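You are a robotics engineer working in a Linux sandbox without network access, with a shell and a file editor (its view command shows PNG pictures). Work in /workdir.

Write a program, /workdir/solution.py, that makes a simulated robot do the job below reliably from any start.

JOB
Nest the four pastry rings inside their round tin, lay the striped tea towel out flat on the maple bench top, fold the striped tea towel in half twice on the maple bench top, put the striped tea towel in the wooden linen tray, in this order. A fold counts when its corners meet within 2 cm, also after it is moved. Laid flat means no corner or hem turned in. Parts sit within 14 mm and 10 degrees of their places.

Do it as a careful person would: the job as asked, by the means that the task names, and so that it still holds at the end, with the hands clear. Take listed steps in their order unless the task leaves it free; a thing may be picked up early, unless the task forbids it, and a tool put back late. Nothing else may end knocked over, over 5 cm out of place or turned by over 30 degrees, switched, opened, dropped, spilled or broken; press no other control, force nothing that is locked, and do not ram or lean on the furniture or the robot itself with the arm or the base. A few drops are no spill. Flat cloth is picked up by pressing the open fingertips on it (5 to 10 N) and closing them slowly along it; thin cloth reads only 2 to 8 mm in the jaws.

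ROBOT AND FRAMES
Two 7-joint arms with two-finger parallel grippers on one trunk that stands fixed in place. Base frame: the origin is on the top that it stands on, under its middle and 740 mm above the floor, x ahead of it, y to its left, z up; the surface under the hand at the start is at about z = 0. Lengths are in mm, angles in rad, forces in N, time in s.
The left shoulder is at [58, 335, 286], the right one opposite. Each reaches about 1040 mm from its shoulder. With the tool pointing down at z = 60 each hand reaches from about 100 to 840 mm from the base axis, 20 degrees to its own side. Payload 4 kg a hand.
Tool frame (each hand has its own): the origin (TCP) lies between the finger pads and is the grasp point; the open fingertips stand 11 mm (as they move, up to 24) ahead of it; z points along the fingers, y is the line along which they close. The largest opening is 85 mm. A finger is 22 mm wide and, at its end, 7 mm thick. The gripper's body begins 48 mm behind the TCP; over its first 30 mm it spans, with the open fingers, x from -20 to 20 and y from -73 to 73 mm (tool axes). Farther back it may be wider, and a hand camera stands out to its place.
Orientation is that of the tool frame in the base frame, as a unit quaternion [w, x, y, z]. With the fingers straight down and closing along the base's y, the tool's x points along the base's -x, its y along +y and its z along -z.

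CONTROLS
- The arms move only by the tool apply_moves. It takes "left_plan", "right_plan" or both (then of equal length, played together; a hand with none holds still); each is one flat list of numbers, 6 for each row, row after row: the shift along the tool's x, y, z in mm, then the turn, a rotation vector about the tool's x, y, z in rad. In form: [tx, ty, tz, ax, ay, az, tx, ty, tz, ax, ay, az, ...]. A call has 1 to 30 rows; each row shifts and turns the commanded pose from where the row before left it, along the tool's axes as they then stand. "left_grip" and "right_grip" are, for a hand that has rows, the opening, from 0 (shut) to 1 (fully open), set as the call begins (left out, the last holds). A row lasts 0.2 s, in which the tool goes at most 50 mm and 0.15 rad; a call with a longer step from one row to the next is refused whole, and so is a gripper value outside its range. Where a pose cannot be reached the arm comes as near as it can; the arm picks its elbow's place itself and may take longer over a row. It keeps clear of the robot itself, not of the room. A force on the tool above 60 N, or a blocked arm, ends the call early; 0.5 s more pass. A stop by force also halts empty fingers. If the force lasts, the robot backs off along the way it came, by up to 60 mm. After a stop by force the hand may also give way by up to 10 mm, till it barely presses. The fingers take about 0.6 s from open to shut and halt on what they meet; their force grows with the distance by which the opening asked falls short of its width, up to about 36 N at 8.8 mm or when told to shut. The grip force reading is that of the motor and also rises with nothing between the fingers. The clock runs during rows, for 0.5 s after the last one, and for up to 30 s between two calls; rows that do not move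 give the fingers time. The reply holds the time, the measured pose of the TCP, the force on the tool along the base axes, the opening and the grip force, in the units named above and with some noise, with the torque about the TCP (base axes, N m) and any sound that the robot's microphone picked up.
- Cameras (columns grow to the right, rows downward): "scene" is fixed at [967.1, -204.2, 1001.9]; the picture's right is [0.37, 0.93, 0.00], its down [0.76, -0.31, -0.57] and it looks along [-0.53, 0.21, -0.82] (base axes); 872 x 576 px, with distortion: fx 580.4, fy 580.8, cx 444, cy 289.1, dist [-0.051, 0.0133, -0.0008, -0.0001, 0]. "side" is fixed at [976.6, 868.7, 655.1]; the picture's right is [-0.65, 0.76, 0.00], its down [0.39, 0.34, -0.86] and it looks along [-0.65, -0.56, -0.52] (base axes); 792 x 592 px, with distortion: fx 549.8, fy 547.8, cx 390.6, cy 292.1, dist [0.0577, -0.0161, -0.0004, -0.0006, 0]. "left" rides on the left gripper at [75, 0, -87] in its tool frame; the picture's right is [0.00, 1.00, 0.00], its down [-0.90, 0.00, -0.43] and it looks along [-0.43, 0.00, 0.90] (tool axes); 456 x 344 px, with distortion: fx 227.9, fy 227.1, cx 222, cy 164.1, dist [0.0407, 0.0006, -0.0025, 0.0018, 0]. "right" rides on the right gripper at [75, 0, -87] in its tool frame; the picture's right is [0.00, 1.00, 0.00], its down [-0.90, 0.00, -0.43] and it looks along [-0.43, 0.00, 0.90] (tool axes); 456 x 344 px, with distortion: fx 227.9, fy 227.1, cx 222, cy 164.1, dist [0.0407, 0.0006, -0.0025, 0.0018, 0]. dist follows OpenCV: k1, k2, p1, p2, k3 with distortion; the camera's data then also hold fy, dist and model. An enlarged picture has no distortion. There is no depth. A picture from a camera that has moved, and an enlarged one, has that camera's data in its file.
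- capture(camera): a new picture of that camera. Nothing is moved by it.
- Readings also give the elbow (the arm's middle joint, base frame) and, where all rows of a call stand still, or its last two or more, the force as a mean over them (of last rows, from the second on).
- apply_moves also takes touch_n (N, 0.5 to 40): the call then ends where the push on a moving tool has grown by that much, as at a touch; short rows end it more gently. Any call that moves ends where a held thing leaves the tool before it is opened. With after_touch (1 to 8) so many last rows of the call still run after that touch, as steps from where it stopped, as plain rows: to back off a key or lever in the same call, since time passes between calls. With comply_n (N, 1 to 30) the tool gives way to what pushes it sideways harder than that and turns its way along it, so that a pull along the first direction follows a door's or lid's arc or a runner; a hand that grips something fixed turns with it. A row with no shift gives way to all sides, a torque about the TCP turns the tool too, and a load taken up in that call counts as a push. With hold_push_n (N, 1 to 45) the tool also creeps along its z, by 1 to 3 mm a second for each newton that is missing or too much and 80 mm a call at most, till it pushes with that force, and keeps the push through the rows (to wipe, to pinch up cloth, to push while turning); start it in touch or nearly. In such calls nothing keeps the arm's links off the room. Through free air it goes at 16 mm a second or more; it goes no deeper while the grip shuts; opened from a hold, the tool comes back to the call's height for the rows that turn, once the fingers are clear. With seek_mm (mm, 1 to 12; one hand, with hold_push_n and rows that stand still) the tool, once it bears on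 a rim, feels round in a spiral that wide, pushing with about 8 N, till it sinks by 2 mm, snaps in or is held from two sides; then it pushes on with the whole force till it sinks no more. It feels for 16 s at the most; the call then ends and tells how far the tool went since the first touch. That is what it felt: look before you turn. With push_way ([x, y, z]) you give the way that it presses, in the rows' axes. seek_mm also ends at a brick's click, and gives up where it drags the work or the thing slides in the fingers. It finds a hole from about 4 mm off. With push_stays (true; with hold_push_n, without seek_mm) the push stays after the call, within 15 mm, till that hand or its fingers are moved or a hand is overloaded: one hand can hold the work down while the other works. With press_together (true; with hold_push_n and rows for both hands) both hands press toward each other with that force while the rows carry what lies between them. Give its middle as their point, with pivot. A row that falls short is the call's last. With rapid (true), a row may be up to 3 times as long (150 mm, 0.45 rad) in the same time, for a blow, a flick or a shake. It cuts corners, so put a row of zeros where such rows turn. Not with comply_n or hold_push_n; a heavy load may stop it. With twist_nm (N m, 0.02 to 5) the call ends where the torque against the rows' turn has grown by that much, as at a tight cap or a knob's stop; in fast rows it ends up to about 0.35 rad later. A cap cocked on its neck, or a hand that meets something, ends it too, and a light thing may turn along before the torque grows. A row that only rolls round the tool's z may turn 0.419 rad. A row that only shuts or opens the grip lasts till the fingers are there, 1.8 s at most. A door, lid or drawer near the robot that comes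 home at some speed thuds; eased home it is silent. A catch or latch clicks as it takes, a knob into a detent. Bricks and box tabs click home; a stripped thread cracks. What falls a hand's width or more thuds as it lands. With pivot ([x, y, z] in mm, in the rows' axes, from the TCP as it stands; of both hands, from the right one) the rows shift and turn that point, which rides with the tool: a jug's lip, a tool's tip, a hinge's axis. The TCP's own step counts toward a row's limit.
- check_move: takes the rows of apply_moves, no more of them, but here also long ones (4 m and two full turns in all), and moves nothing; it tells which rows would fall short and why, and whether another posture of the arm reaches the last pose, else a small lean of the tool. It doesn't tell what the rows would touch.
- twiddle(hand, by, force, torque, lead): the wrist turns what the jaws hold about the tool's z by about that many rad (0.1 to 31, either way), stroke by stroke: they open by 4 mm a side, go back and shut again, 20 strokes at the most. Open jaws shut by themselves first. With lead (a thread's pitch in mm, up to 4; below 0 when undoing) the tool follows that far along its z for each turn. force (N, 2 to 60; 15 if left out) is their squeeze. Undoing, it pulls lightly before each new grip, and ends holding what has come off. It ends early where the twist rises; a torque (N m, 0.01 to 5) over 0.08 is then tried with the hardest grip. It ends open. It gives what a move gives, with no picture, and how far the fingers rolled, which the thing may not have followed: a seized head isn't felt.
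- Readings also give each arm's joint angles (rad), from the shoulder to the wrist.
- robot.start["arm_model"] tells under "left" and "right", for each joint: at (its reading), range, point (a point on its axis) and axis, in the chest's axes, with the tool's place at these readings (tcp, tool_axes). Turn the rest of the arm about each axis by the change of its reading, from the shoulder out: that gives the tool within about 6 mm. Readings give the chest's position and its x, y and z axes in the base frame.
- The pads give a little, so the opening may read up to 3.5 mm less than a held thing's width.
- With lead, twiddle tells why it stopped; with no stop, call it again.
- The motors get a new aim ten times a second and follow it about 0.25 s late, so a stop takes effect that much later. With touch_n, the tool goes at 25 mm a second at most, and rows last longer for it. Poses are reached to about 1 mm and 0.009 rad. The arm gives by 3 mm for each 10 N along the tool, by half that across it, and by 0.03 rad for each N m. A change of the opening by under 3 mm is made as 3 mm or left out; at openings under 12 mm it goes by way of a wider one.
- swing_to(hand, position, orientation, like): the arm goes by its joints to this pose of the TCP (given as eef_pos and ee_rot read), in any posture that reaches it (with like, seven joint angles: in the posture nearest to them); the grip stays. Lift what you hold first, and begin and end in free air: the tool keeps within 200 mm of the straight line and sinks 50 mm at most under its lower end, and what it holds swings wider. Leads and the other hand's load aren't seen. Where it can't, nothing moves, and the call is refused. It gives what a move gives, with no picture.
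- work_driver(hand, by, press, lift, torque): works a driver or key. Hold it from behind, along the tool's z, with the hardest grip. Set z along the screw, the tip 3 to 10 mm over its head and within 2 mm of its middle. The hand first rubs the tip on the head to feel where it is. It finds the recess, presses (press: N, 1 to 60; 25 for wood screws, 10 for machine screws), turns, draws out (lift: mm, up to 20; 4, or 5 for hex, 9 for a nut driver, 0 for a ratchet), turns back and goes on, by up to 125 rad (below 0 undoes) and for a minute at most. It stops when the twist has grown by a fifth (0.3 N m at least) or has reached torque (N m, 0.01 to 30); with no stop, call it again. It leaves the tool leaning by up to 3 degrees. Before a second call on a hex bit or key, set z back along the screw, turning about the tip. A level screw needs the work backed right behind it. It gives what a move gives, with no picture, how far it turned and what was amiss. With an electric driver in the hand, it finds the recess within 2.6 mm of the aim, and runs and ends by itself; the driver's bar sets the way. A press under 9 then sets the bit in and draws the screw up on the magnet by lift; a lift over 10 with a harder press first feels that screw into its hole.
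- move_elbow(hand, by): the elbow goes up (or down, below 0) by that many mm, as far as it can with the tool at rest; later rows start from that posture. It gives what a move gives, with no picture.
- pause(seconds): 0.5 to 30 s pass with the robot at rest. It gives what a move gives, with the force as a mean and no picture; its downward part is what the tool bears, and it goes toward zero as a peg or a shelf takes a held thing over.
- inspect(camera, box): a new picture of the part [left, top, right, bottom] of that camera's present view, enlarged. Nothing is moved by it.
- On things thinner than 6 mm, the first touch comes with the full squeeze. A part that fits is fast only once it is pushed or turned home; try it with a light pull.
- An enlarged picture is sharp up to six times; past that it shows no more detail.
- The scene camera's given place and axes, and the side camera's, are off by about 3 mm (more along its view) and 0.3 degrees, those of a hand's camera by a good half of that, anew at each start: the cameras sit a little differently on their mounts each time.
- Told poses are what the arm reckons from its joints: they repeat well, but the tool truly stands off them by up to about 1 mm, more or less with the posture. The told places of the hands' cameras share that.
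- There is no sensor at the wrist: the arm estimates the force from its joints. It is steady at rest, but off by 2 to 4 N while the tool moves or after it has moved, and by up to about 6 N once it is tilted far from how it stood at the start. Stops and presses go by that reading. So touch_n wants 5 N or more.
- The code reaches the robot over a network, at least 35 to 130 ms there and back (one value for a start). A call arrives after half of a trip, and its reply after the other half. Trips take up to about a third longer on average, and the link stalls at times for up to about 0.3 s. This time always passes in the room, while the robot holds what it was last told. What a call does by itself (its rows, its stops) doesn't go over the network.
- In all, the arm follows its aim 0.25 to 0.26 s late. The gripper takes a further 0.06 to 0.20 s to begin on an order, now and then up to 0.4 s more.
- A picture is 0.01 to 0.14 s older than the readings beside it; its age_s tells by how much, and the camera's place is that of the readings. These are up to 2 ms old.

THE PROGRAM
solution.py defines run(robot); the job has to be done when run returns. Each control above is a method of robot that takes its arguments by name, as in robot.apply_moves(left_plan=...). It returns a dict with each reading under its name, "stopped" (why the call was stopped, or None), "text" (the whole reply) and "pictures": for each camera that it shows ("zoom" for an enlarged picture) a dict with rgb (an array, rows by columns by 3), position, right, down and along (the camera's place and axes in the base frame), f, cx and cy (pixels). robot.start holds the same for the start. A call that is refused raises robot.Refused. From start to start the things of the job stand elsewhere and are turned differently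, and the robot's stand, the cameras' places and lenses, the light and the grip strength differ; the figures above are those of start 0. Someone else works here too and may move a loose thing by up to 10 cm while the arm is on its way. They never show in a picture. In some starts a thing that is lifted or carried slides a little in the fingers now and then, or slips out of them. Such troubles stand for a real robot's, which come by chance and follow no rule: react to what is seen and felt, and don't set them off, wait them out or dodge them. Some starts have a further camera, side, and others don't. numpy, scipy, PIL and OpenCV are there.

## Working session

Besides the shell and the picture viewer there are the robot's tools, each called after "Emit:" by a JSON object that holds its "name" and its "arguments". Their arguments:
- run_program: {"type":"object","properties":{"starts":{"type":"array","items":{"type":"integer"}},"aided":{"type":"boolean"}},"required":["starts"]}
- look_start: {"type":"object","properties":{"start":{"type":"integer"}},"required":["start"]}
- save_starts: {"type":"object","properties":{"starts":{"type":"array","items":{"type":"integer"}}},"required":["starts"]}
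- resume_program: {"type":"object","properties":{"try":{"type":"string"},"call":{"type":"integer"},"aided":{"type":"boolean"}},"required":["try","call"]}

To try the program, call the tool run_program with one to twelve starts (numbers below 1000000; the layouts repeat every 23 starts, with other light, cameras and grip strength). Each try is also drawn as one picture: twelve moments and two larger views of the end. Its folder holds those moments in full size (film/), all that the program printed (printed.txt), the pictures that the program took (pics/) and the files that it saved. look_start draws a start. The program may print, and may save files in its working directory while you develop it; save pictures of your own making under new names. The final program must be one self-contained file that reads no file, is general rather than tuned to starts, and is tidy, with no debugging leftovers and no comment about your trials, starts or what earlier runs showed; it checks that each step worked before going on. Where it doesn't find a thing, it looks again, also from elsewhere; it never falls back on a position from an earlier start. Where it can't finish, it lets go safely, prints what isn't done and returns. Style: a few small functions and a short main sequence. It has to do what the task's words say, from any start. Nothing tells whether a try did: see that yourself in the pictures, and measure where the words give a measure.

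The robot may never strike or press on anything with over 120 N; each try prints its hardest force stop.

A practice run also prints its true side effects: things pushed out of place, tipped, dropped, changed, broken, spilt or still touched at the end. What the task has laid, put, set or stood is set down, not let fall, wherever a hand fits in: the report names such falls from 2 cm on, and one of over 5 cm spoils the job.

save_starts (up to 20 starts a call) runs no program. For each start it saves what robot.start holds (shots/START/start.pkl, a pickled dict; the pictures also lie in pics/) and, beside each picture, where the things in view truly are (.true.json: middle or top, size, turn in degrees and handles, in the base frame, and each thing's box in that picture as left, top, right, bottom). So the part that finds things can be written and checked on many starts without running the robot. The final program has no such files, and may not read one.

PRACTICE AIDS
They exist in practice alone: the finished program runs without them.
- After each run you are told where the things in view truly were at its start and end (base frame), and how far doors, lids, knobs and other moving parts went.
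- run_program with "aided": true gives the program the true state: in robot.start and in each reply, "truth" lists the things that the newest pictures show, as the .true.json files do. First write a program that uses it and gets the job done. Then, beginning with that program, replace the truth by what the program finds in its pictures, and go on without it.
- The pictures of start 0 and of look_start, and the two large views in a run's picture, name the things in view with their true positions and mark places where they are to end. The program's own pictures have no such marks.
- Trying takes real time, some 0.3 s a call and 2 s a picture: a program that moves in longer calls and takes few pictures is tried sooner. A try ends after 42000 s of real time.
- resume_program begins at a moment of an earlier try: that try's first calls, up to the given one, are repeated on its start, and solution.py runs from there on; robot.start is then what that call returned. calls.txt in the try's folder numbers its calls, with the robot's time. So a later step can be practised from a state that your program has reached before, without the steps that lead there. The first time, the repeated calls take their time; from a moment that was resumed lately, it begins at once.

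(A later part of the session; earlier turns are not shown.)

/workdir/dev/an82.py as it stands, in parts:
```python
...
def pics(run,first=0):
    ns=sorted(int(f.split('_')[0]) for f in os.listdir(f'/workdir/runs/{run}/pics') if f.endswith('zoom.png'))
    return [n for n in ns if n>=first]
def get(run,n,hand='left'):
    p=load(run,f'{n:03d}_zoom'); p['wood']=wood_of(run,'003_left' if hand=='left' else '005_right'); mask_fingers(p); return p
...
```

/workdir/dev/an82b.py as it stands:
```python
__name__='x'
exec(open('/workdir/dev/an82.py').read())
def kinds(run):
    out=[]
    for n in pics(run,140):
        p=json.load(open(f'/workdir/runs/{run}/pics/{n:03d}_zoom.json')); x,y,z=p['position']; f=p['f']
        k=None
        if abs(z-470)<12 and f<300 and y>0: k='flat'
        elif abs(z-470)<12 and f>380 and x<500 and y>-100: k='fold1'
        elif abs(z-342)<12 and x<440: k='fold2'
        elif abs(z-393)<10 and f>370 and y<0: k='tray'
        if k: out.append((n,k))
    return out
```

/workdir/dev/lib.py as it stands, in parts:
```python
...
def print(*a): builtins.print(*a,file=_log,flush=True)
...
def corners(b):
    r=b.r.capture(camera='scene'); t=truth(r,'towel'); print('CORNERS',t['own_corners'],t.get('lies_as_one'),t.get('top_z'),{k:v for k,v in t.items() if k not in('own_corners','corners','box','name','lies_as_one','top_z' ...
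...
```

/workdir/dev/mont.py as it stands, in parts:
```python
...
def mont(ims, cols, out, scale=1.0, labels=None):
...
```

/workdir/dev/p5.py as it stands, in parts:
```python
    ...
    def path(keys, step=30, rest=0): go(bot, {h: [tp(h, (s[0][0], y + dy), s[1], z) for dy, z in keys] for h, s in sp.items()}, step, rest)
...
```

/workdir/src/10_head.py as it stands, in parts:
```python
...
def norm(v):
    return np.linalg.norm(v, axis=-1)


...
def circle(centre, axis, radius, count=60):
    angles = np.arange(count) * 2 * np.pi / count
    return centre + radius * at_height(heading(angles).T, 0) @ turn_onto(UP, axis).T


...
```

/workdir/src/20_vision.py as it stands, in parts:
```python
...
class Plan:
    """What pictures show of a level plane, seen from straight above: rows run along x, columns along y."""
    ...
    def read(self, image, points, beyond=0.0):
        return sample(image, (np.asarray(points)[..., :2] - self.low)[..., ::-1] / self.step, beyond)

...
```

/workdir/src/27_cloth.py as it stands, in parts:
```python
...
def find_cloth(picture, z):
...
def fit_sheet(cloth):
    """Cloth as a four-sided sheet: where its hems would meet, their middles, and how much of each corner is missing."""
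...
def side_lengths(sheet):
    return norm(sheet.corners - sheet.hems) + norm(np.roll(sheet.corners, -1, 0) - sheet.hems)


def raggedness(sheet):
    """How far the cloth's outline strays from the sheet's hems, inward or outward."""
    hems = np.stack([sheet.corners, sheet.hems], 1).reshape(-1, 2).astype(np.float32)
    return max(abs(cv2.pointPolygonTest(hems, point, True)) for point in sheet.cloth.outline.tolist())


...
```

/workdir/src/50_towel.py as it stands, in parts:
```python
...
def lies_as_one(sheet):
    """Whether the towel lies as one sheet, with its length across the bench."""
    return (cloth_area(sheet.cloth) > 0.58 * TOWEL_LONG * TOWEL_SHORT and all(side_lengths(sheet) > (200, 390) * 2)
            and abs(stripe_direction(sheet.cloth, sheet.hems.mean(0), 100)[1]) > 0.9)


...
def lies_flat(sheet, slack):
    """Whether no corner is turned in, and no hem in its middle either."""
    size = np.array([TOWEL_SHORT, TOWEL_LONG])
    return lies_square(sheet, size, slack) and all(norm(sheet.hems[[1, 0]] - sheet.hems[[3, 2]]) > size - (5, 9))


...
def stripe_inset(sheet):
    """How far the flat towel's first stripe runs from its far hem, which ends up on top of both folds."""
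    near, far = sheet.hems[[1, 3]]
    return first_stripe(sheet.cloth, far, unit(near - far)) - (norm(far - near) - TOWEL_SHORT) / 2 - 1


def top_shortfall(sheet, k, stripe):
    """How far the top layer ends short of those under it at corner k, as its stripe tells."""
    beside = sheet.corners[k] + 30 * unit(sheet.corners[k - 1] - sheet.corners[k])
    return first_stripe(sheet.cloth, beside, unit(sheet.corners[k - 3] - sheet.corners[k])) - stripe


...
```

View /tmp/m.png

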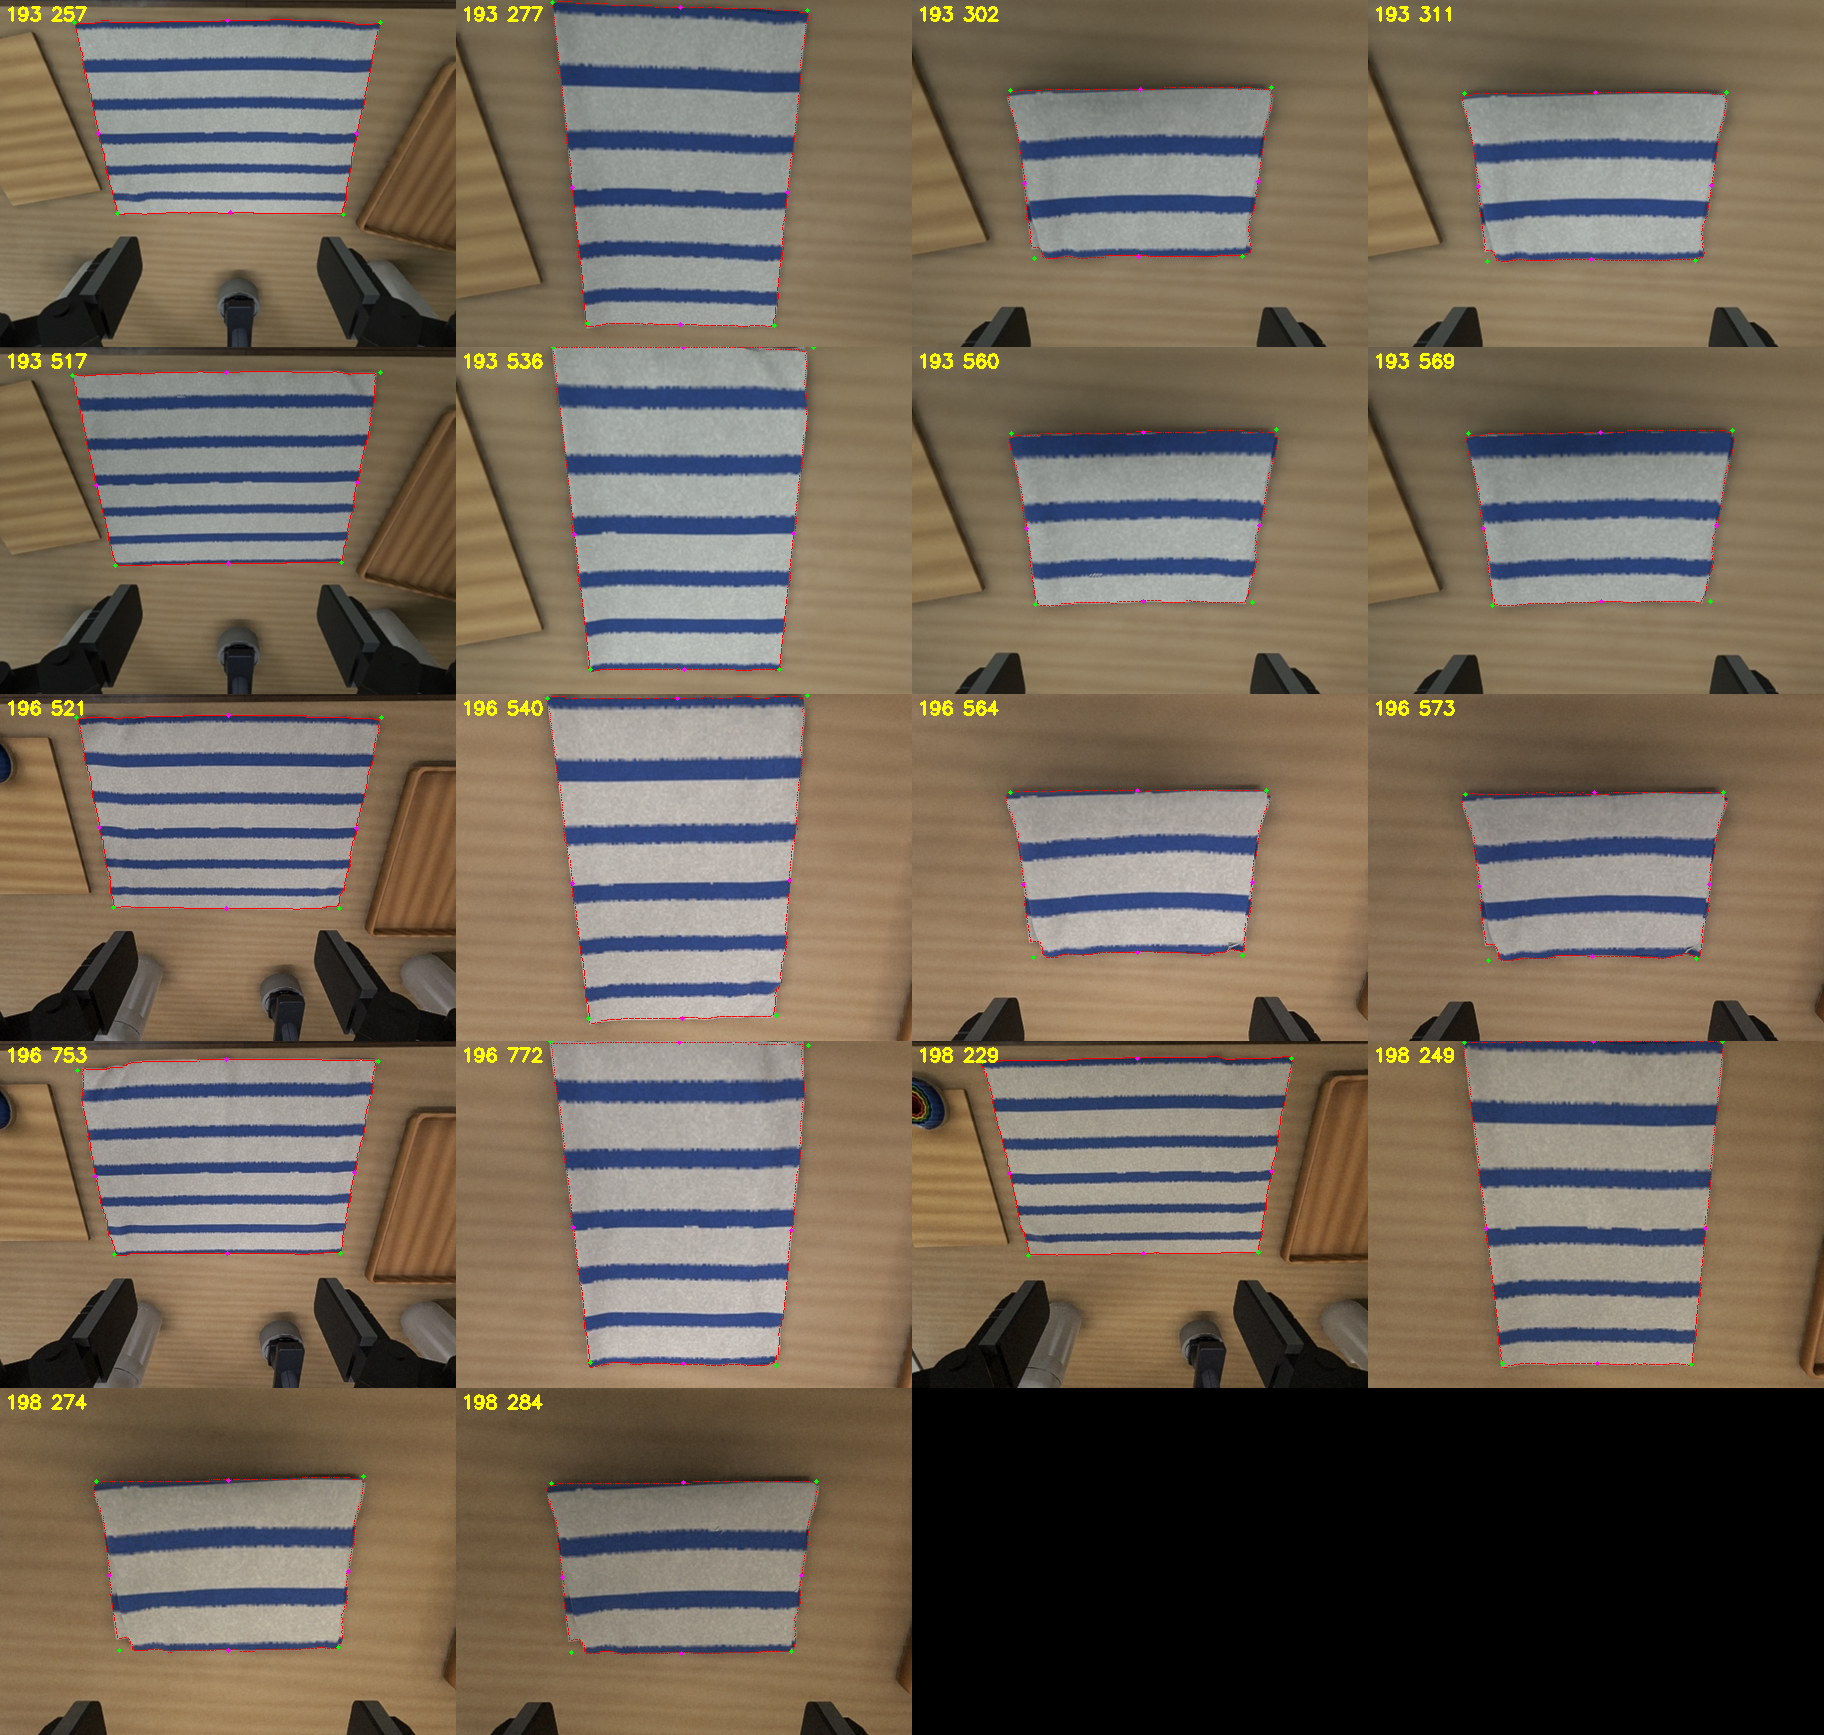

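```bash
cd /workdir && cat > /tmp/b.py <<'EOF'
exec(open('/workdir/dev/an82b.py').read())
ims=[];labs=[]
for run in sorted(os.path.basename(r) for r in glob.glob('/workdir/runs/08[012]_start*')):
    stripe=None; K=kinds(run); P=pics(run)
    for i,(n,k) in enumerate(K):
        nxt=K[i+1][1] if i+1<len(K) else None
        if k=='flat' and nxt=='fold1':
            p=get(run,n); sh=fit_sheet(find_cloth(p,2)); stripe=stripe_inset(sh)
        if k=='fold1':
            p=get(run,n); s1=fit_sheet(find_cloth(p,5))
            if nxt=='fold2':
                e=fit_sheet(find_cloth(get(run,P[P.index(n)+1]),5))
        if k=='fold2' and nxt!='fold2':
            p=get(run,n); sh=fit_sheet(find_cloth(p,7))
            print(run[-3:],n,'str',round(stripe),'len1',side_lengths(s1)[::2],'near before',e.corners[1],e.corners[2],'d',sh.corners[1]-e.corners[1],sh.corners[2]-e.corners[2],side_lengths(sh),sh.missing,round(raggedness(sh),1),'short',round(top_shortfall(sh,2,stripe),1))
            lo=(e.corners[1][0]-25,e.corners[2][1]-20); hi=(lo[0]+80,lo[1]+275)
            pl=Plan([p],lo,hi,5,0.6); im=np.clip(pl.rgb*p['wood']*1.3,0,255).astype(np.uint8)[...,::-1].copy()
            for c in e.corners[1:3]: cv2.circle(im,tuple(np.round((c-lo)[::-1]/0.6).astype(int)),2,(0,0,255),-1)
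            ims.append(im[::-1,::-1].copy()); labs.append(f'{run[-3:]} {n}')
mont(ims,4,'/tmp/m.png',1.0,labs)
EOF
time python3 /tmp/b.py
```

```text
Traceback (most recent call last):
  File "/tmp/b.py", line 4, in <module>
    stripe=None; K=kinds(run); P=pics(run)
                   ~~~~~^^^^^
  File "<string>", line 5, in kinds
  File "<string>", line 30, in pics
FileNotFoundError: [Errno 2] No such file or directory: '/workdir/runs/080_start164/pics'

real	0m0.344s
user	0m0.507s
sys	0m0.040s
```

View /tmp/m.png

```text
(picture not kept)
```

```bash
cd /workdir && sed -i 's/08\[012\]/08[12]/' /tmp/b.py && time python3 /tmp/b.py
```

```text
Traceback (most recent call last):
  File "/tmp/b.py", line 4, in <module>
    stripe=None; K=kinds(run); P=pics(run)
                   ~~~~~^^^^^
  File "<string>", line 5, in kinds
  File "<string>", line 30, in pics
FileNotFoundError: [Errno 2] No such file or directory: '/workdir/runs/081_start176/pics'

real	0m0.432s
user	0m0.563s
sys	0m0.046s
```

```bash
cd /workdir && ls -d runs/*/pics; ls runs/081_start176 runs/080_start164 | head -40; sed -i 's/08\[12\]/082/' /tmp/b.py && time python3 /tmp/b.py
```

```text
runs/082_start188/pics
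runs/082_start189/pics
runs/082_start190/pics
runs/082_start191/pics
runs/082_start192/pics
runs/082_start193/pics
runs/082_start194/pics
runs/082_start195/pics
runs/082_start196/pics
runs/082_start197/pics
runs/082_start198/pics
runs/082_start199/pics
runs/080_start164:
calls.txt
film.png
log.txt
p003.pkl
p005.pkl
p009.pkl
p011.pkl
p013.pkl
p015.pkl
p017.pkl
p023.pkl
p024.pkl
p035.pkl
p037.pkl
p039.pkl
p041.pkl
p043.pkl
p049.pkl
p050.pkl
p061.pkl
p063.pkl
p065.pkl
p067.pkl
p069.pkl
p075.pkl
p076.pkl
p087.pkl
p089.pkl
p091.pkl
p093.pkl
p095.pkl
p101.pkl
p102.pkl
p113.pkl
p115.pkl
p117.pkl
p120.pkl
p122.pkl
p124.pkl
188 292 str 57 len1 [335.2 331.5] near before [278.  220.1] [278.  -16.3] d [-7.7  2.8] [-1.5 -0.7] [167.6 240.  159.6 235.6] [2.3 5.4 4.2 2.6] 3.0 short 7.3
189 286 str 56 len1 [334.5 334.5] near before [277.5 231.7] [270.7  -6.7] d [-8.5  1.1] [-3.2  4.9] [169.7 234.5 167.3 237.1] [3.  5.5 1.5 2.5] 6.0 short 5.3
190 286 str 58 len1 [329.2 333.8] near before [273.5 220.8] [272.  -12.6] d [-6.4  2. ] [-5.4 -1.5] [160.5 237.  166.9 231.3] [0.8 6.1 2.1 5. ] 5.7 short -0.2
191 317 str 55 len1 [330.5 336. ] near before [279.1 223. ] [273.3 -11. ] d [-14.8   1.5] [-4.3 -6. ] [167.5 241.6 166.5 235.6] [0.7 9.6 2.1 5.4] 8.7 short 7.8
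192 294 str 56 len1 [334.5 336.9] near before [275.9 224.5] [273.5 -14.8] d [-5.4  2.8] [-3.  -0.7] [167.2 242.8 163.5 241.5] [0.7 3.2 3.4 5. ] 3.8 short 5.8
193 311 str 55 len1 [336.5 332.7] near before [279.2 229.8] [270.8  -8. ] d [-15.8  -0.8] [-6.3  1.8] [169.1 235.2 169.6 237. ] [1.5 9.9 3.  3.4] 8.8 short 5.0
193 569 str 36 len1 [334.5 334.5] near before [275.8 221.5] [278. -14.] d [-8.   1.3] [-4.5 -6.4] [170.7 243.4 168.2 237. ] [2.1 3.1 9.1 2.1] 6.0 short 4.1
194 329 str 58 len1 [334.5 332.5] near before [278.7 229.9] [275.  -8.] d [-9.7 -0.9] [-6.  3.] [167.4 234.  169.7 241.7] [2.5 3.  3.  5.1] 4.1 short 2.8
195 357 str 56 len1 [334.5 332.2] near before [272.  226.9] [272.9 -11. ] d [-14.7  -2.4] [-8.3 -1.5] [170.  237.1 166.5 236.4] [0.8 7.3 3.3 2.8] 5.9 short 2.9
196 573 str 55 len1 [334.5 332.5] near before [277.4 229.6] [275.9  -6.3] d [-22.4  -0.6] [-17.4  -1.1] [170.8 236.7 169.5 235.6] [ 0.7 12.5  1.6  1.5] 11.6 short 8.0
197 284 str 58 len1 [334.5 336. ] near before [280.3 226.8] [276.5 -11. ] d [-8.3 -0.8] [-4.5  1.2] [167.  235.8 169.5 238.6] [1.6 2.1 0.3 2.1] 2.6 short 2.9
198 284 str 55 len1 [336.  337.5] near before [278.9 229.9] [273.5 -10.6] d [-17.4  -0.9] [-8.8 -6.4] [171.1 246.  169.3 238.8] [ 1.5 15.1  1.3  1.5] 13.1 short 4.5
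199 303 str 58 len1 [331.5 335.2] near before [278.7 223. ] [276.5 -11.1] d [-12.7   3.1] [-10.5   0.1] [168.1 237.1 168.1 239.3] [3.  3.1 0.1 3.1] 4.4 short 2.8
real	0m3.273s
user	0m3.025s
sys	0m0.375s
```

View /tmp/m.png

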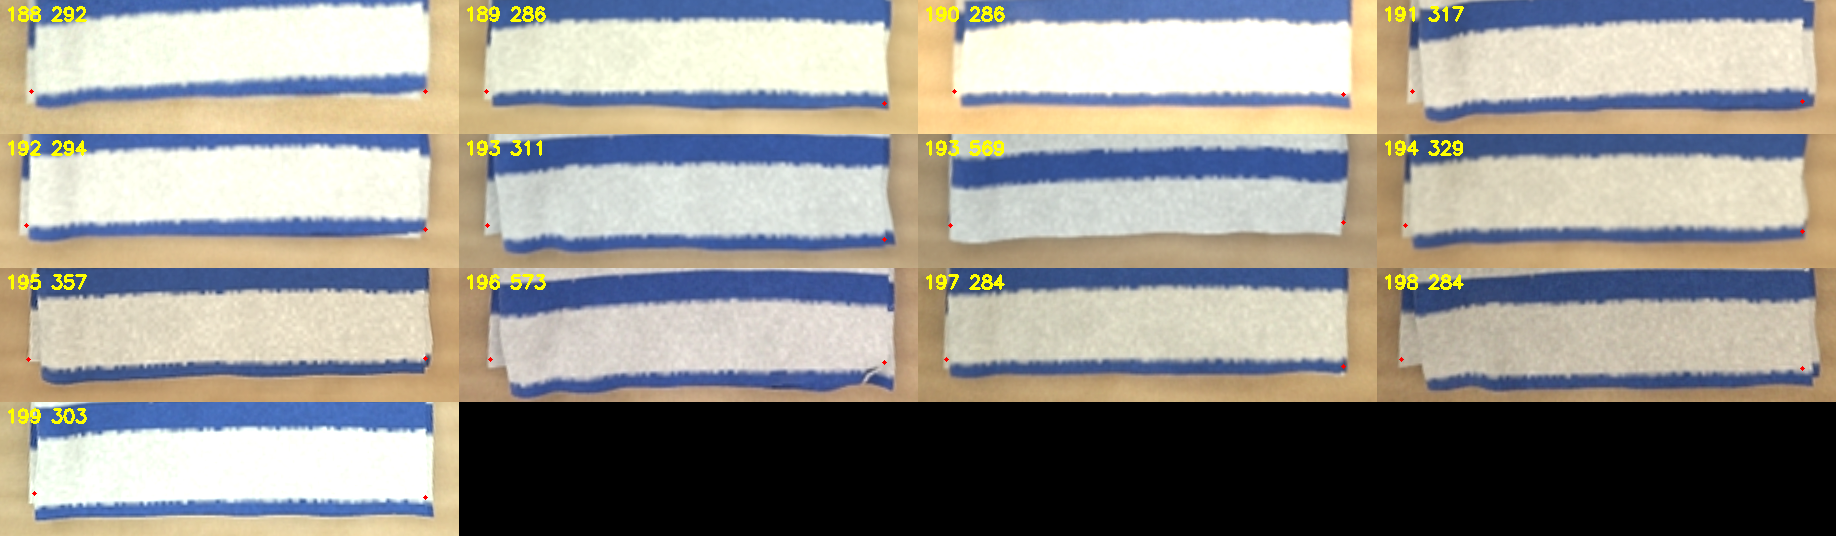

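```bash
cd /workdir && cat dev/hooks.py | head -70; tail -40 runs/080_start165/log.txt | cut -c1-220; ls -d runs/07[5-9]*| tr '\n' ' '; df -h /workdir | tail -1
```

```text
V = {}
_find_cloth = find_cloth
def find_cloth(picture, z):
    cl = _find_cloth(picture, z)
    try:
        c, t = tt(); s = fit_sheet(cl)
        gap = max(norm(a - b) for a in c for b in c)
        log('SEEN', f"open {t['lies_as_one']} top {t['top_z']:.0f} area {cloth_area(cl) / TOWEL_LONG / TOWEL_SHORT:.2f} miss {_c(s.missing)} len {_c(side_lengths(s))} mid {_c(norm(s.hems[[1, 0]] - s.hems[[3, 2]]))} rag {raggedness(s):.0f} pairs {norm(c[0] - c[1]):.0f},{norm(c[2] - c[3]):.0f} all {gap:.0f}", 'T', _c(c), 'S', _c(s.corners))
    except Exception as e: log('SEEN ?', repr(e))
    return cl
_sal = shut_and_lift
def shut_and_lift(bot, hands, kind):
    n = _S['n']; r = _sal(bot, hands, kind)
    log('PINCH', *[f"{h[0]}{bot.opening(h)}/{bot.readings[h + '_grasp_force']:.0f}" for h in hands], 'jam' * ((_S['n'] - n - 2) // 2))
    return r
def _step(name):
    f = globals()[name]
    def g(*a, **k):
        log('STEP', name + (str(a[2]) if name == 'smooth_corner' else a[1][0].upper() if name == 'trail' else '')); r = f(*a, **k)
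        if name == 'stretch': log('span', r)
        if name == 'spread_towel': log('STAGE flat')
        if name == 'nest_rings': log('STAGE room')
        if name == 'lay_in_tray': log('STAGE tray', [o['centre'] for o in _S.get('truth', []) if 'centre' in o and ('towel' in o['name'] or 'tray' in o['name'])])
        return r
    globals()[name] = g
for _n in ('nest_rings', 'spread_towel', 'trail', 'take_long_hem', 'lay_inward', 'lay_outward', 'draw_into_place', 'smooth_corner', 'fold_across', 'fold_along', 'move_folded', 'slide_tray', 'slide_cloth', 'stretch', 'set_cloth_down', 'lay_in_tray'): _step(_n)
_trace('measure_wooden', lambda a: 'linen tray' if a[1] == 'right' else 'drying')
[324|508]    mv l[250,-135,282] F[3,-1,1] w4.8/24.1 j[-0.2,0.8,-1.6] r[278,-282,281] F[0,2,-1] w4.4/16.5 j[-1.3,0.8,-1.3] 30
[325|510]    mv l[213,-200,282] F[4,-2,1] w4.8/23.4 j[0.1,0.8,-1.5] r[248,-346,282] F[-2,5,-3] w4.4/16.4 j[-1.5,0.8,-1.3] 6
[326|514]    mv l[470,-137,41] F[2,-1,-1] w4.8/24.1 j[0.2,1.0,-0.5] r[505,-279,42] F[-1,4,-1] w4.4/16.6 j[-0.6,1.1,-0.6] 20
[326|514] STEP withdraw
[327|516]    mv l[469,-137,49] F[2,-2,2] w35.2/0.0 j[0.2,1.0,-0.5] r[506,-278,50] F[0,2,-1] w36.4/0.0 j[-0.6,1.1,-0.6] 5
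[328|518]    mv l[470,-108,146] F[0,0,3] w35.6/0.0 j[0.2,0.7,-0.4] r[519,-304,148] F[-2,3,-2] w36.4/0.1 j[-0.6,1.0,-0.6] 8
[329|523]    mv l[298,638,330] F[2,1,2] w84.8/0.0 j[-0.5,0.2,0.5] 17
[330|526]    mv r[402,-290,424] F[0,1,-1] w85.2/0.0 j[-0.3,0.1,-0.5] 12
[331|526] < measure_wooden Rect([396.0, -228.0] 14.0 [320, 260]) TRUE None
[332|529]    mv l[300,640,330] F[1,1,2] w84.8/0.1 j[-0.5,0.2,0.5] r[396,-228,306] F[1,1,0] w85.2/0.1 j[-0.2,0.2,-0.5] 4
[333|529] SEEN open 0 top 0 area 0.26 miss [2,1,3,3] len [231,167,233,170] mid [233,170] rag 5 pairs 0,0 all 0 T [[0,0,0],[0,0,0],[0,0,0],[0,0,0]] S [[485,-118],[262,-178],[304,-339],[530,-281]]
[333|529] STEP pat_corners
[334|532]    mv r[512,-271,40] F[1,2,-2] w4.8/0.1 j[-0.2,0.8,-0.5] 11
[335|534]    mv r[512,-271,34] F[-1,1,9] w4.8/0.0 j[-0.2,0.8,-0.5] 5
[336|534]    mv r[511,-271,55] F[1,2,-2] w4.8/0.1 j[-0.2,0.8,-0.6] 1
[337|536]    mv r[524,-278,40] F[1,0,-1] w4.8/0.1 j[-0.2,0.8,-0.5] 5
[338|538]    mv r[525,-278,34] F[0,0,8] w4.8/0.4 j[-0.2,0.8,-0.5] 5
[339|538]    mv r[524,-278,55] F[0,1,0] w4.8/0.1 j[-0.2,0.8,-0.6] 1
[340|539]    mv l[300,640,329] F[1,0,4] w84.8/0.1 j[-0.5,0.2,0.5] 1
[341|540]    mv r[524,-278,121] F[0,0,0] w4.8/0.0 j[-0.3,0.7,-0.6] 2
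[342|542]    mv r[403,-288,424] F[1,0,-1] w85.2/0.0 j[-0.3,0.1,-0.5] 9
[343|542] < measure_wooden Rect([400.0, -226.0] 14.0 [320, 260]) TRUE None
[344|544]    mv l[300,639,330] F[2,1,4] w84.8/0.0 j[-0.5,0.2,0.5] r[399,-226,306] F[0,0,-1] w85.2/0.0 j[-0.2,0.2,-0.6] 4
[345|544] SEEN open 0 top 0 area 0.26 miss [1,1,1,3] len [232,167,232,169] mid [233,170] rag 4 pairs 0,0 all 0 T [[0,0,0],[0,0,0],[0,0,0],[0,0,0]] S [[486,-118],[262,-178],[306,-339],[530,-281]]
[345|544] < top_shortfall 5.27
[345|544] STAGE tray []
[346|546]    mv r[402,-290,424] F[0,0,-1] w85.2/0.0 j[-0.4,0.1,-0.5] 4
[347|546] < measure_wooden Rect([396.0, -226.0] 14.0 [320, 260]) TRUE None
[347|546] STEP slide_tray
[348|549]    mv r[366,-103,61] F[1,2,0] w30.4/0.1 j[0.3,0.6,-0.5] 10
[349|551]    mv r[366,-104,39] F[-1,1,-2] w30.4/0.1 j[0.3,0.7,-0.4] 5
[350|552]    mv r[366,-104,39] F[-1,1,-1] w6.8/24.0 j[0.3,0.7,-0.4] 1
[351|554]    mv r[320,-142,39] F[1,1,-1] w7.2/23.7 j[0.3,0.6,-0.4] 4
[352|555]    mv r[320,-142,39] F[0,1,-1] w23.6/0.1 j[0.3,0.6,-0.4] 1
[353|556]    mv r[320,-142,120] F[2,1,0] w23.6/0.0 j[0.1,0.4,-0.6] 2
[354|557]    mv r[320,-142,119] F[1,1,0] w23.6/0.1 j[0.1,0.4,-0.6] 1
[355|559]    mv r[402,-291,423] F[1,1,-2] w85.2/0.0 j[-0.4,0.1,-0.5] 9
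[356|559] < measure_wooden Rect([354.0, -264.0] 14.0 [320, 260]) TRUE None
[357|562]    mv l[300,640,330] F[1,1,4] w84.8/0.0 j[-0.5,0.2,0.5] r[400,-440,333] F[-1,1,-2] w85.2/0.1 j[-0.6,0.1,-0.3] 4
[357|562] real 2398.77
runs/076_start153 runs/077_start153 runs/078_start153 runs/079_start153 /dev/vda        252G  9.9G   72G  13% /
```

```bash
cd /workdir && cat > /tmp/c.py <<'EOF'
exec(open('/workdir/dev/an82b.py').read())
run='082_start188'; ims=[]; labs=[]
for n,z,h in ((228,2,'left'),(238,2,'left'),(258,5,'left'),(267,5,'left'),(282,7,'left'),(292,7,'left'),(313,7,'left'),(330,13,'right'),(343,13,'right')):
    p=get(run,n,h); sh=fit_sheet(find_cloth(p,z)); print(n,side_lengths(sh),sh.missing,round(raggedness(sh),1),norm(sh.hems[[1, 0]] - sh.hems[[3, 2]]),sh.corners.ravel())
    ims.append(np.clip(bgr(p)*1.25,0,255).astype(np.uint8)); labs.append(n)
mont(ims,3,'/tmp/m.png',1.4,labs)
for s in (196,198):
    run=f'082_start{s}'; ims=[]; labs=[]; P=pics(run); K=dict(kinds(run))
    for n,k in K.items():
        if k=='flat':
            p=get(run,n); cl=find_cloth(p,2); sh=fit_sheet(cl); last=K.get(P[min(P.index(n)+1,len(P)-1)])
            print(s,n,'one' if lies_as_one(sh) else '   ',side_lengths(sh).round(),sh.missing.round(),round(raggedness(sh)),norm(sh.hems[[1, 0]] - sh.hems[[3, 2]]).round(),'far',sh.corners[[0,3],0].round(),lies_flat(sh,10),'->',last)
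            if last!='flat' : ims.append(np.clip(bgr(p)*1.2,0,255).astype(np.uint8)[:250,30:430]); labs.append(n)
    mont(ims,4,f'/tmp/m{s}.png',1.15,labs)
EOF
python3 /tmp/c.py
```

```text
228 [307.8 468.7 307.4 472.4] [4.5 6.8 1.3 6.2] 7.0 [313.6 468.4] [576.5 383.5 268.7 388.5 269.2 -80.  576.5 -88.9]
238 [331.4 472.9 327.7 462.8] [0.6 4.8 5.2 3.8] 5.5 [330.6 465. ] [559.1 379.  227.8 377.5 235.6 -95.3 563.  -83.8]
258 [335.2 238.1 331.5 236. ] [0.8 1.1 4.5 4.2] 4.5 [332.3 233.4] [563.7 229.4 228.5 228.6 228.5  -9.5 560.   -6.5]
267 [298.5 236.3 298.6 237.9] [1.  0.1 4.1 3. ] 4.5 [298.5 232.8] [576.5 224.  278.  220.1 278.  -16.3 576.5 -14. ]
282 [168.5 240.2 158.5 235.6] [2.1 5.3 2.5 2.5] 2.8 [164.3 236.2] [437.6 220.  269.2 223.  277.5 -17.  436.  -15.5]
292 [167.6 240.  159.6 235.6] [2.3 5.4 4.2 2.6] 3.0 [164.4 236.3] [437.8 220.  270.3 222.9 276.5 -17.  436.1 -15.5]
313 [197.  164.3 208.4 161.5] [0.5 1.6 6.5 0. ] 3.8 [199.5 165.9] [576.5 186.5 379.6 191.5 368.1  27.7 576.5  25. ]
330 [236.9 169.  229.8 168.5] [3.  2.5 1.  1.7] 5.0 [235.2 169.4] [ 483.8 -125.6  253.2 -179.6  296.2 -343.1  519.8 -290.2]
343 [236.8 169.1 231.2 168.4] [2.9 2.9 0.4 1.4] 4.7 [235.4 169.6] [ 484.  -126.   253.5 -179.9  295.9 -343.6  520.9 -290.3]
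196 148     [227. 129. 296.  68.] [27.  8. 24. 13.] 79 [263.  77.] far [418. 463.] False -> None
196 218 one [315. 462. 308. 474.] [2. 6. 3. 3.] 8 [314. 468.] far [576. 577.] False -> flat
196 228 one [336. 452. 330. 475.] [ 2. 18.  3.  3.] 14 [334. 467.] far [551. 555.] False -> flat
196 250 one [268. 472. 274. 468.] [ 0. 14.  2.  0.] 11 [270. 471.] far [577. 577.] False -> flat
196 261 one [336. 469. 335. 474.] [ 6. 16.  3.  7.] 12 [333. 471.] far [572. 565.] False -> flat
196 273 one [338. 479. 335. 477.] [ 7. 13.  2.  8.] 8 [334. 472.] far [558. 560.] False -> flat
196 285 one [336. 477. 335. 476.] [ 5. 12.  3.  7.] 9 [334. 472.] far [549. 555.] False -> None
196 354 one [274. 408. 309. 413.] [13. 11.  9.  4.] 23 [295. 412.] far [576. 577.] False -> flat
196 364 one [273. 417. 337. 399.] [ 2.  6. 11.  5.] 22 [309. 414.] far [501. 567.] False -> None
196 433 one [298. 454. 292. 473.] [11.  4. 11.  3.] 26 [298. 464.] far [577. 545.] False -> flat
196 442 one [304. 459. 301. 472.] [10.  5. 17.  3.] 18 [301. 466.] far [534. 539.] False -> None
196 511 one [305. 457. 308. 471.] [1. 1. 7. 3.] 9 [313. 465.] far [576. 576.] False -> flat
196 521 one [330. 472. 333. 467.] [3. 1. 8. 4.] 6 [335. 465.] far [562. 562.] True -> fold1
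196 641 one [328. 472. 272. 470.] [9. 6. 8. 1.] 14 [299. 473.] far [584. 523.] False -> flat
196 670 one [285. 453. 269. 471.] [ 3. 11. 21.  1.] 17 [289. 471.] far [577. 543.] False -> flat
196 680 one [304. 478. 279. 468.] [12.  2. 34.  1.] 26 [286. 472.] far [533. 509.] False -> None
196 744 one [295. 468. 310. 466.] [7. 2. 3. 2.] 7 [301. 468.] far [576. 577.] False -> flat
196 753 one [323. 471. 331. 461.] [8. 3. 3. 4.] 8 [333. 468.] far [555. 566.] True -> fold1
196 787     [303. 235. 305. 235.] [0. 2. 6. 0.] 4 [305. 236.] far [576. 577.] False -> None
196 917     [260. 349.  55. 458.] [17. 11.  1. 17.] 41 [196. 360.] far [302. 590.] False -> None
196 986     [307. 346. 318. 393.] [11.  6. 13.  5.] 15 [317. 372.] far [576. 576.] False -> None
196 1051 one [289. 453. 315. 465.] [13.  4.  9.  2.] 10 [320. 464.] far [577. 576.] False -> flat
196 1060 one [327. 464. 329. 466.] [16.  6. 12.  3.] 11 [335. 465.] far [536. 562.] False -> None
196 1124 one [308. 467. 316. 467.] [6. 3. 8. 4.] 7 [314. 470.] far [577. 577.] False -> flat
196 1135 one [328. 470. 336. 465.] [11.  2. 10.  7.] 9 [336. 467.] far [560. 567.] False -> flat
196 1174 one [312. 457. 289. 467.] [11.  5. 27.  2.] 21 [312. 472.] far [557. 576.] False -> flat
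196 1183 one [330. 468. 334. 467.] [13.  4. 30.  5.] 21 [333. 472.] far [560. 559.] False -> None
196 1246 one [285. 462. 315. 467.] [18.  4.  8.  2.] 13 [316. 471.] far [539. 578.] False -> flat
196 1256 one [297. 468. 335. 468.] [20.  4.  9.  4.] 14 [326. 470.] far [519. 566.] False -> flat
196 1285 one [280. 464. 291. 472.] [19.  3. 16.  3.] 13 [309. 474.] far [559. 576.] False -> flat
196 1294 one [289. 467. 330. 466.] [19.  4. 17.  3.] 14 [321. 473.] far [522. 549.] False -> flat
196 1306 one [292. 465. 330. 475.] [23.  5. 13.  3.] 16 [327. 474.] far [544. 560.] False -> flat
196 1318 one [291. 465. 330. 473.] [17.  4. 13.  4.] 13 [328. 473.] far [553. 565.] False -> None
196 1383 one [302. 467. 322. 469.] [ 7.  1. 13.  2.] 9 [311. 469.] far [577. 577.] False -> flat
196 1393 one [329. 470. 334. 464.] [13.  2. 15.  4.] 10 [333. 468.] far [564. 565.] False -> None
196 1457 one [299. 457. 310. 472.] [11. 14.  8.  3.] 13 [315. 468.] far [576. 577.] False -> flat
196 1466 one [300. 458. 326. 468.] [15.  1.  9.  3.] 11 [328. 469.] far [542. 559.] False -> flat
196 1492 one [283. 461. 304. 473.] [14. 25.  7.  1.] 18 [289. 474.] far [559. 577.] False -> flat
196 1501 one [303. 466. 328. 469.] [15. 20. 11.  3.] 15 [299. 471.] far [533. 566.] False -> flat
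196 1512 one [299. 463. 328. 472.] [15.  2.  9.  3.] 12 [299. 473.] far [525. 566.] False -> flat
196 1525 one [302. 465. 330. 475.] [14.  2. 10.  3.] 11 [302. 473.] far [534. 570.] False -> None
196 1601     [301. 436.  86. 436.] [16. 24.  4.  1.] 29 [158. 443.] far [569. 347.] False -> None
196 1685     [307. 451. 157. 401.] [ 1. 18.  4.  9.] 17 [200. 456.] far [567. 419.] False -> None
196 1788     [106. 435. 298. 384.] [ 6.  1. 19. 17.] 31 [132. 427.] far [347. 556.] False -> None
198 149     [208. 136. 296. 127.] [ 6.  7. 13.  3.] 13 [289. 151.] far [444. 488.] False -> None
198 219 one [308. 480. 302. 475.] [2. 2. 1. 0.] 5 [307. 479.] far [576. 576.] False -> flat
198 229 one [337. 482. 336. 470.] [1. 4. 2. 1.] 4 [337. 474.] far [565. 567.] True -> fold1
198 304     [176. 251. 173. 240.] [ 2. 20.  2.  3.] 16 [174. 246.] far [430. 434.] False -> None
198 414     [176. 232. 204. 174.] [11.  0.  5. 24.] 17 [146. 207.] far [473. 533.] False -> None
198 479     [290. 316. 299. 334.] [ 1. 15. 19.  0.] 15 [293. 328.] far [576. 577.] False -> None
198 550     [308. 336. 306. 328.] [ 1. 15.  6.  0.] 20 [307. 322.] far [576. 576.] False -> None
198 614     [191. 445.  45. 435.] [0. 5. 2. 3.] 93 [209. 444.] far [449. 336.] False -> None
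198 680     [255. 448. 323. 349.] [ 3. 29. 20.  0.] 26 [276. 376.] far [531. 576.] False -> None
198 784 one [237. 439. 335. 474.] [ 5.  7. 22.  1.] 20 [303. 469.] far [535. 577.] False -> flat
198 815 one [254. 482. 228. 475.] [ 1.  3. 21.  0.] 15 [244. 475.] far [577. 577.] False -> flat
198 824 one [336. 472. 334. 477.] [ 6.  1. 22.  0.] 16 [337. 478.] far [564. 563.] False -> flat
198 836 one [333. 481. 338. 476.] [ 5.  0. 19.  1.] 14 [338. 479.] far [554. 549.] False -> flat
198 847 one [336. 481. 338. 467.] [ 6.  1. 20.  2.] 14 [339. 476.] far [542. 531.] False -> None
198 910 one [317. 473. 314. 474.] [10.  5. 16.  0.] 12 [314. 475.] far [577. 577.] False -> flat
198 921 one [333. 476. 337. 471.] [ 9.  3. 19.  0.] 13 [338. 474.] far [566. 572.] False -> flat
198 951     [249. 478. 184. 475.] [0. 2. 4. 3.] 8 [231. 474.] far [577. 576.] False -> None
198 1017 one [291. 463. 320. 476.] [ 8.  8. 21.  2.] 15 [306. 472.] far [576. 576.] False -> flat
198 1026 one [302. 470. 338. 473.] [ 9.  5. 22.  2.] 15 [327. 474.] far [535. 569.] False -> None
198 1089 one [311. 470. 311. 475.] [ 9.  0. 20.  1.] 16 [311. 476.] far [577. 576.] False -> flat
198 1098 one [334. 477. 339. 474.] [12.  0. 25.  1.] 18 [339. 476.] far [568. 571.] False -> None
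198 1160 one [313. 480. 320. 477.] [11.  1. 23.  0.] 16 [316. 479.] far [577. 576.] False -> flat
198 1170 one [335. 478. 341. 475.] [10.  1. 23.  1.] 16 [339. 478.] far [568. 572.] False -> None
198 1233 one [284. 460. 335. 478.] [ 0. 12. 33.  1.] 24 [308. 477.] far [577. 577.] False -> flat
198 1242 one [335. 471. 335. 477.] [10.  4. 33.  1.] 24 [337. 476.] far [561. 569.] False -> flat
198 1273 one [274. 449. 225. 474.] [ 0.  1. 21.  0.] 17 [253. 473.] far [576. 576.] False -> flat
198 1282 one [338. 471. 339. 473.] [13.  2. 35.  1.] 25 [338. 478.] far [571. 571.] False -> None
198 1345 one [305. 476. 320. 471.] [ 4.  1. 23.  4.] 17 [311. 475.] far [576. 576.] False -> flat
198 1354 one [333. 478. 338. 470.] [12.  2. 23.  5.] 16 [338. 474.] far [567. 572.] False -> None
198 1419 one [308. 403. 339. 476.] [4. 3. 6. 0.] 27 [318. 476.] far [576. 576.] False -> flat
198 1428 one [336. 404. 352. 472.] [8. 1. 4. 0.] 25 [342. 473.] far [565. 576.] False -> flat
198 1459 one [249. 460. 223. 475.] [ 1.  1. 26.  0.] 19 [237. 474.] far [576. 577.] False -> flat
198 1468 one [336. 419. 269. 402.] [10.  2. 12. 12.] 24 [338. 402.] far [454. 514.] False -> flat
198 1479 one [336. 423. 299. 394.] [ 9.  3.  6. 32.] 27 [337. 397.] far [454. 536.] False -> None
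198 1543 one [304. 473. 324. 477.] [ 7.  3. 29.  0.] 21 [320. 474.] far [576. 558.] False -> flat
198 1552 one [339. 474. 326. 473.] [ 8.  2. 31.  1.] 22 [331. 477.] far [575. 557.] False -> flat
198 1586 one [244. 467. 216. 472.] [ 1.  1. 27.  1.] 20 [234. 470.] far [577. 577.] False -> flat
198 1596 one [337. 479. 337. 472.] [12.  1. 31.  3.] 22 [340. 479.] far [569. 567.] False -> None
198 1659 one [311. 472. 303. 475.] [8. 3. 7. 0.] 7 [310. 477.] far [577. 576.] False -> flat
198 1668 one [334. 476. 341. 469.] [10.  2. 10.  1.] 8 [338. 475.] far [565. 577.] True -> flat
198 1707 one [282. 469. 317. 477.] [11.  8. 13.  1.] 12 [296. 480.] far [566. 576.] False -> flat
198 1716 one [293. 472. 344. 475.] [10.  9. 13.  3.] 10 [308. 479.] far [523. 574.] False -> flat
198 1727 one [291. 474. 345. 479.] [10.  9. 10.  2.] 9 [312. 479.] far [517. 566.] False -> flat
198 1738 one [302. 472. 346. 482.] [ 7. 12. 10.  2.] 9 [313. 479.] far [530. 571.] False -> None
198 1815 one [315. 470. 250. 469.] [ 7. 16. 20.  2.] 18 [269. 470.] far [573. 511.] False -> None
```

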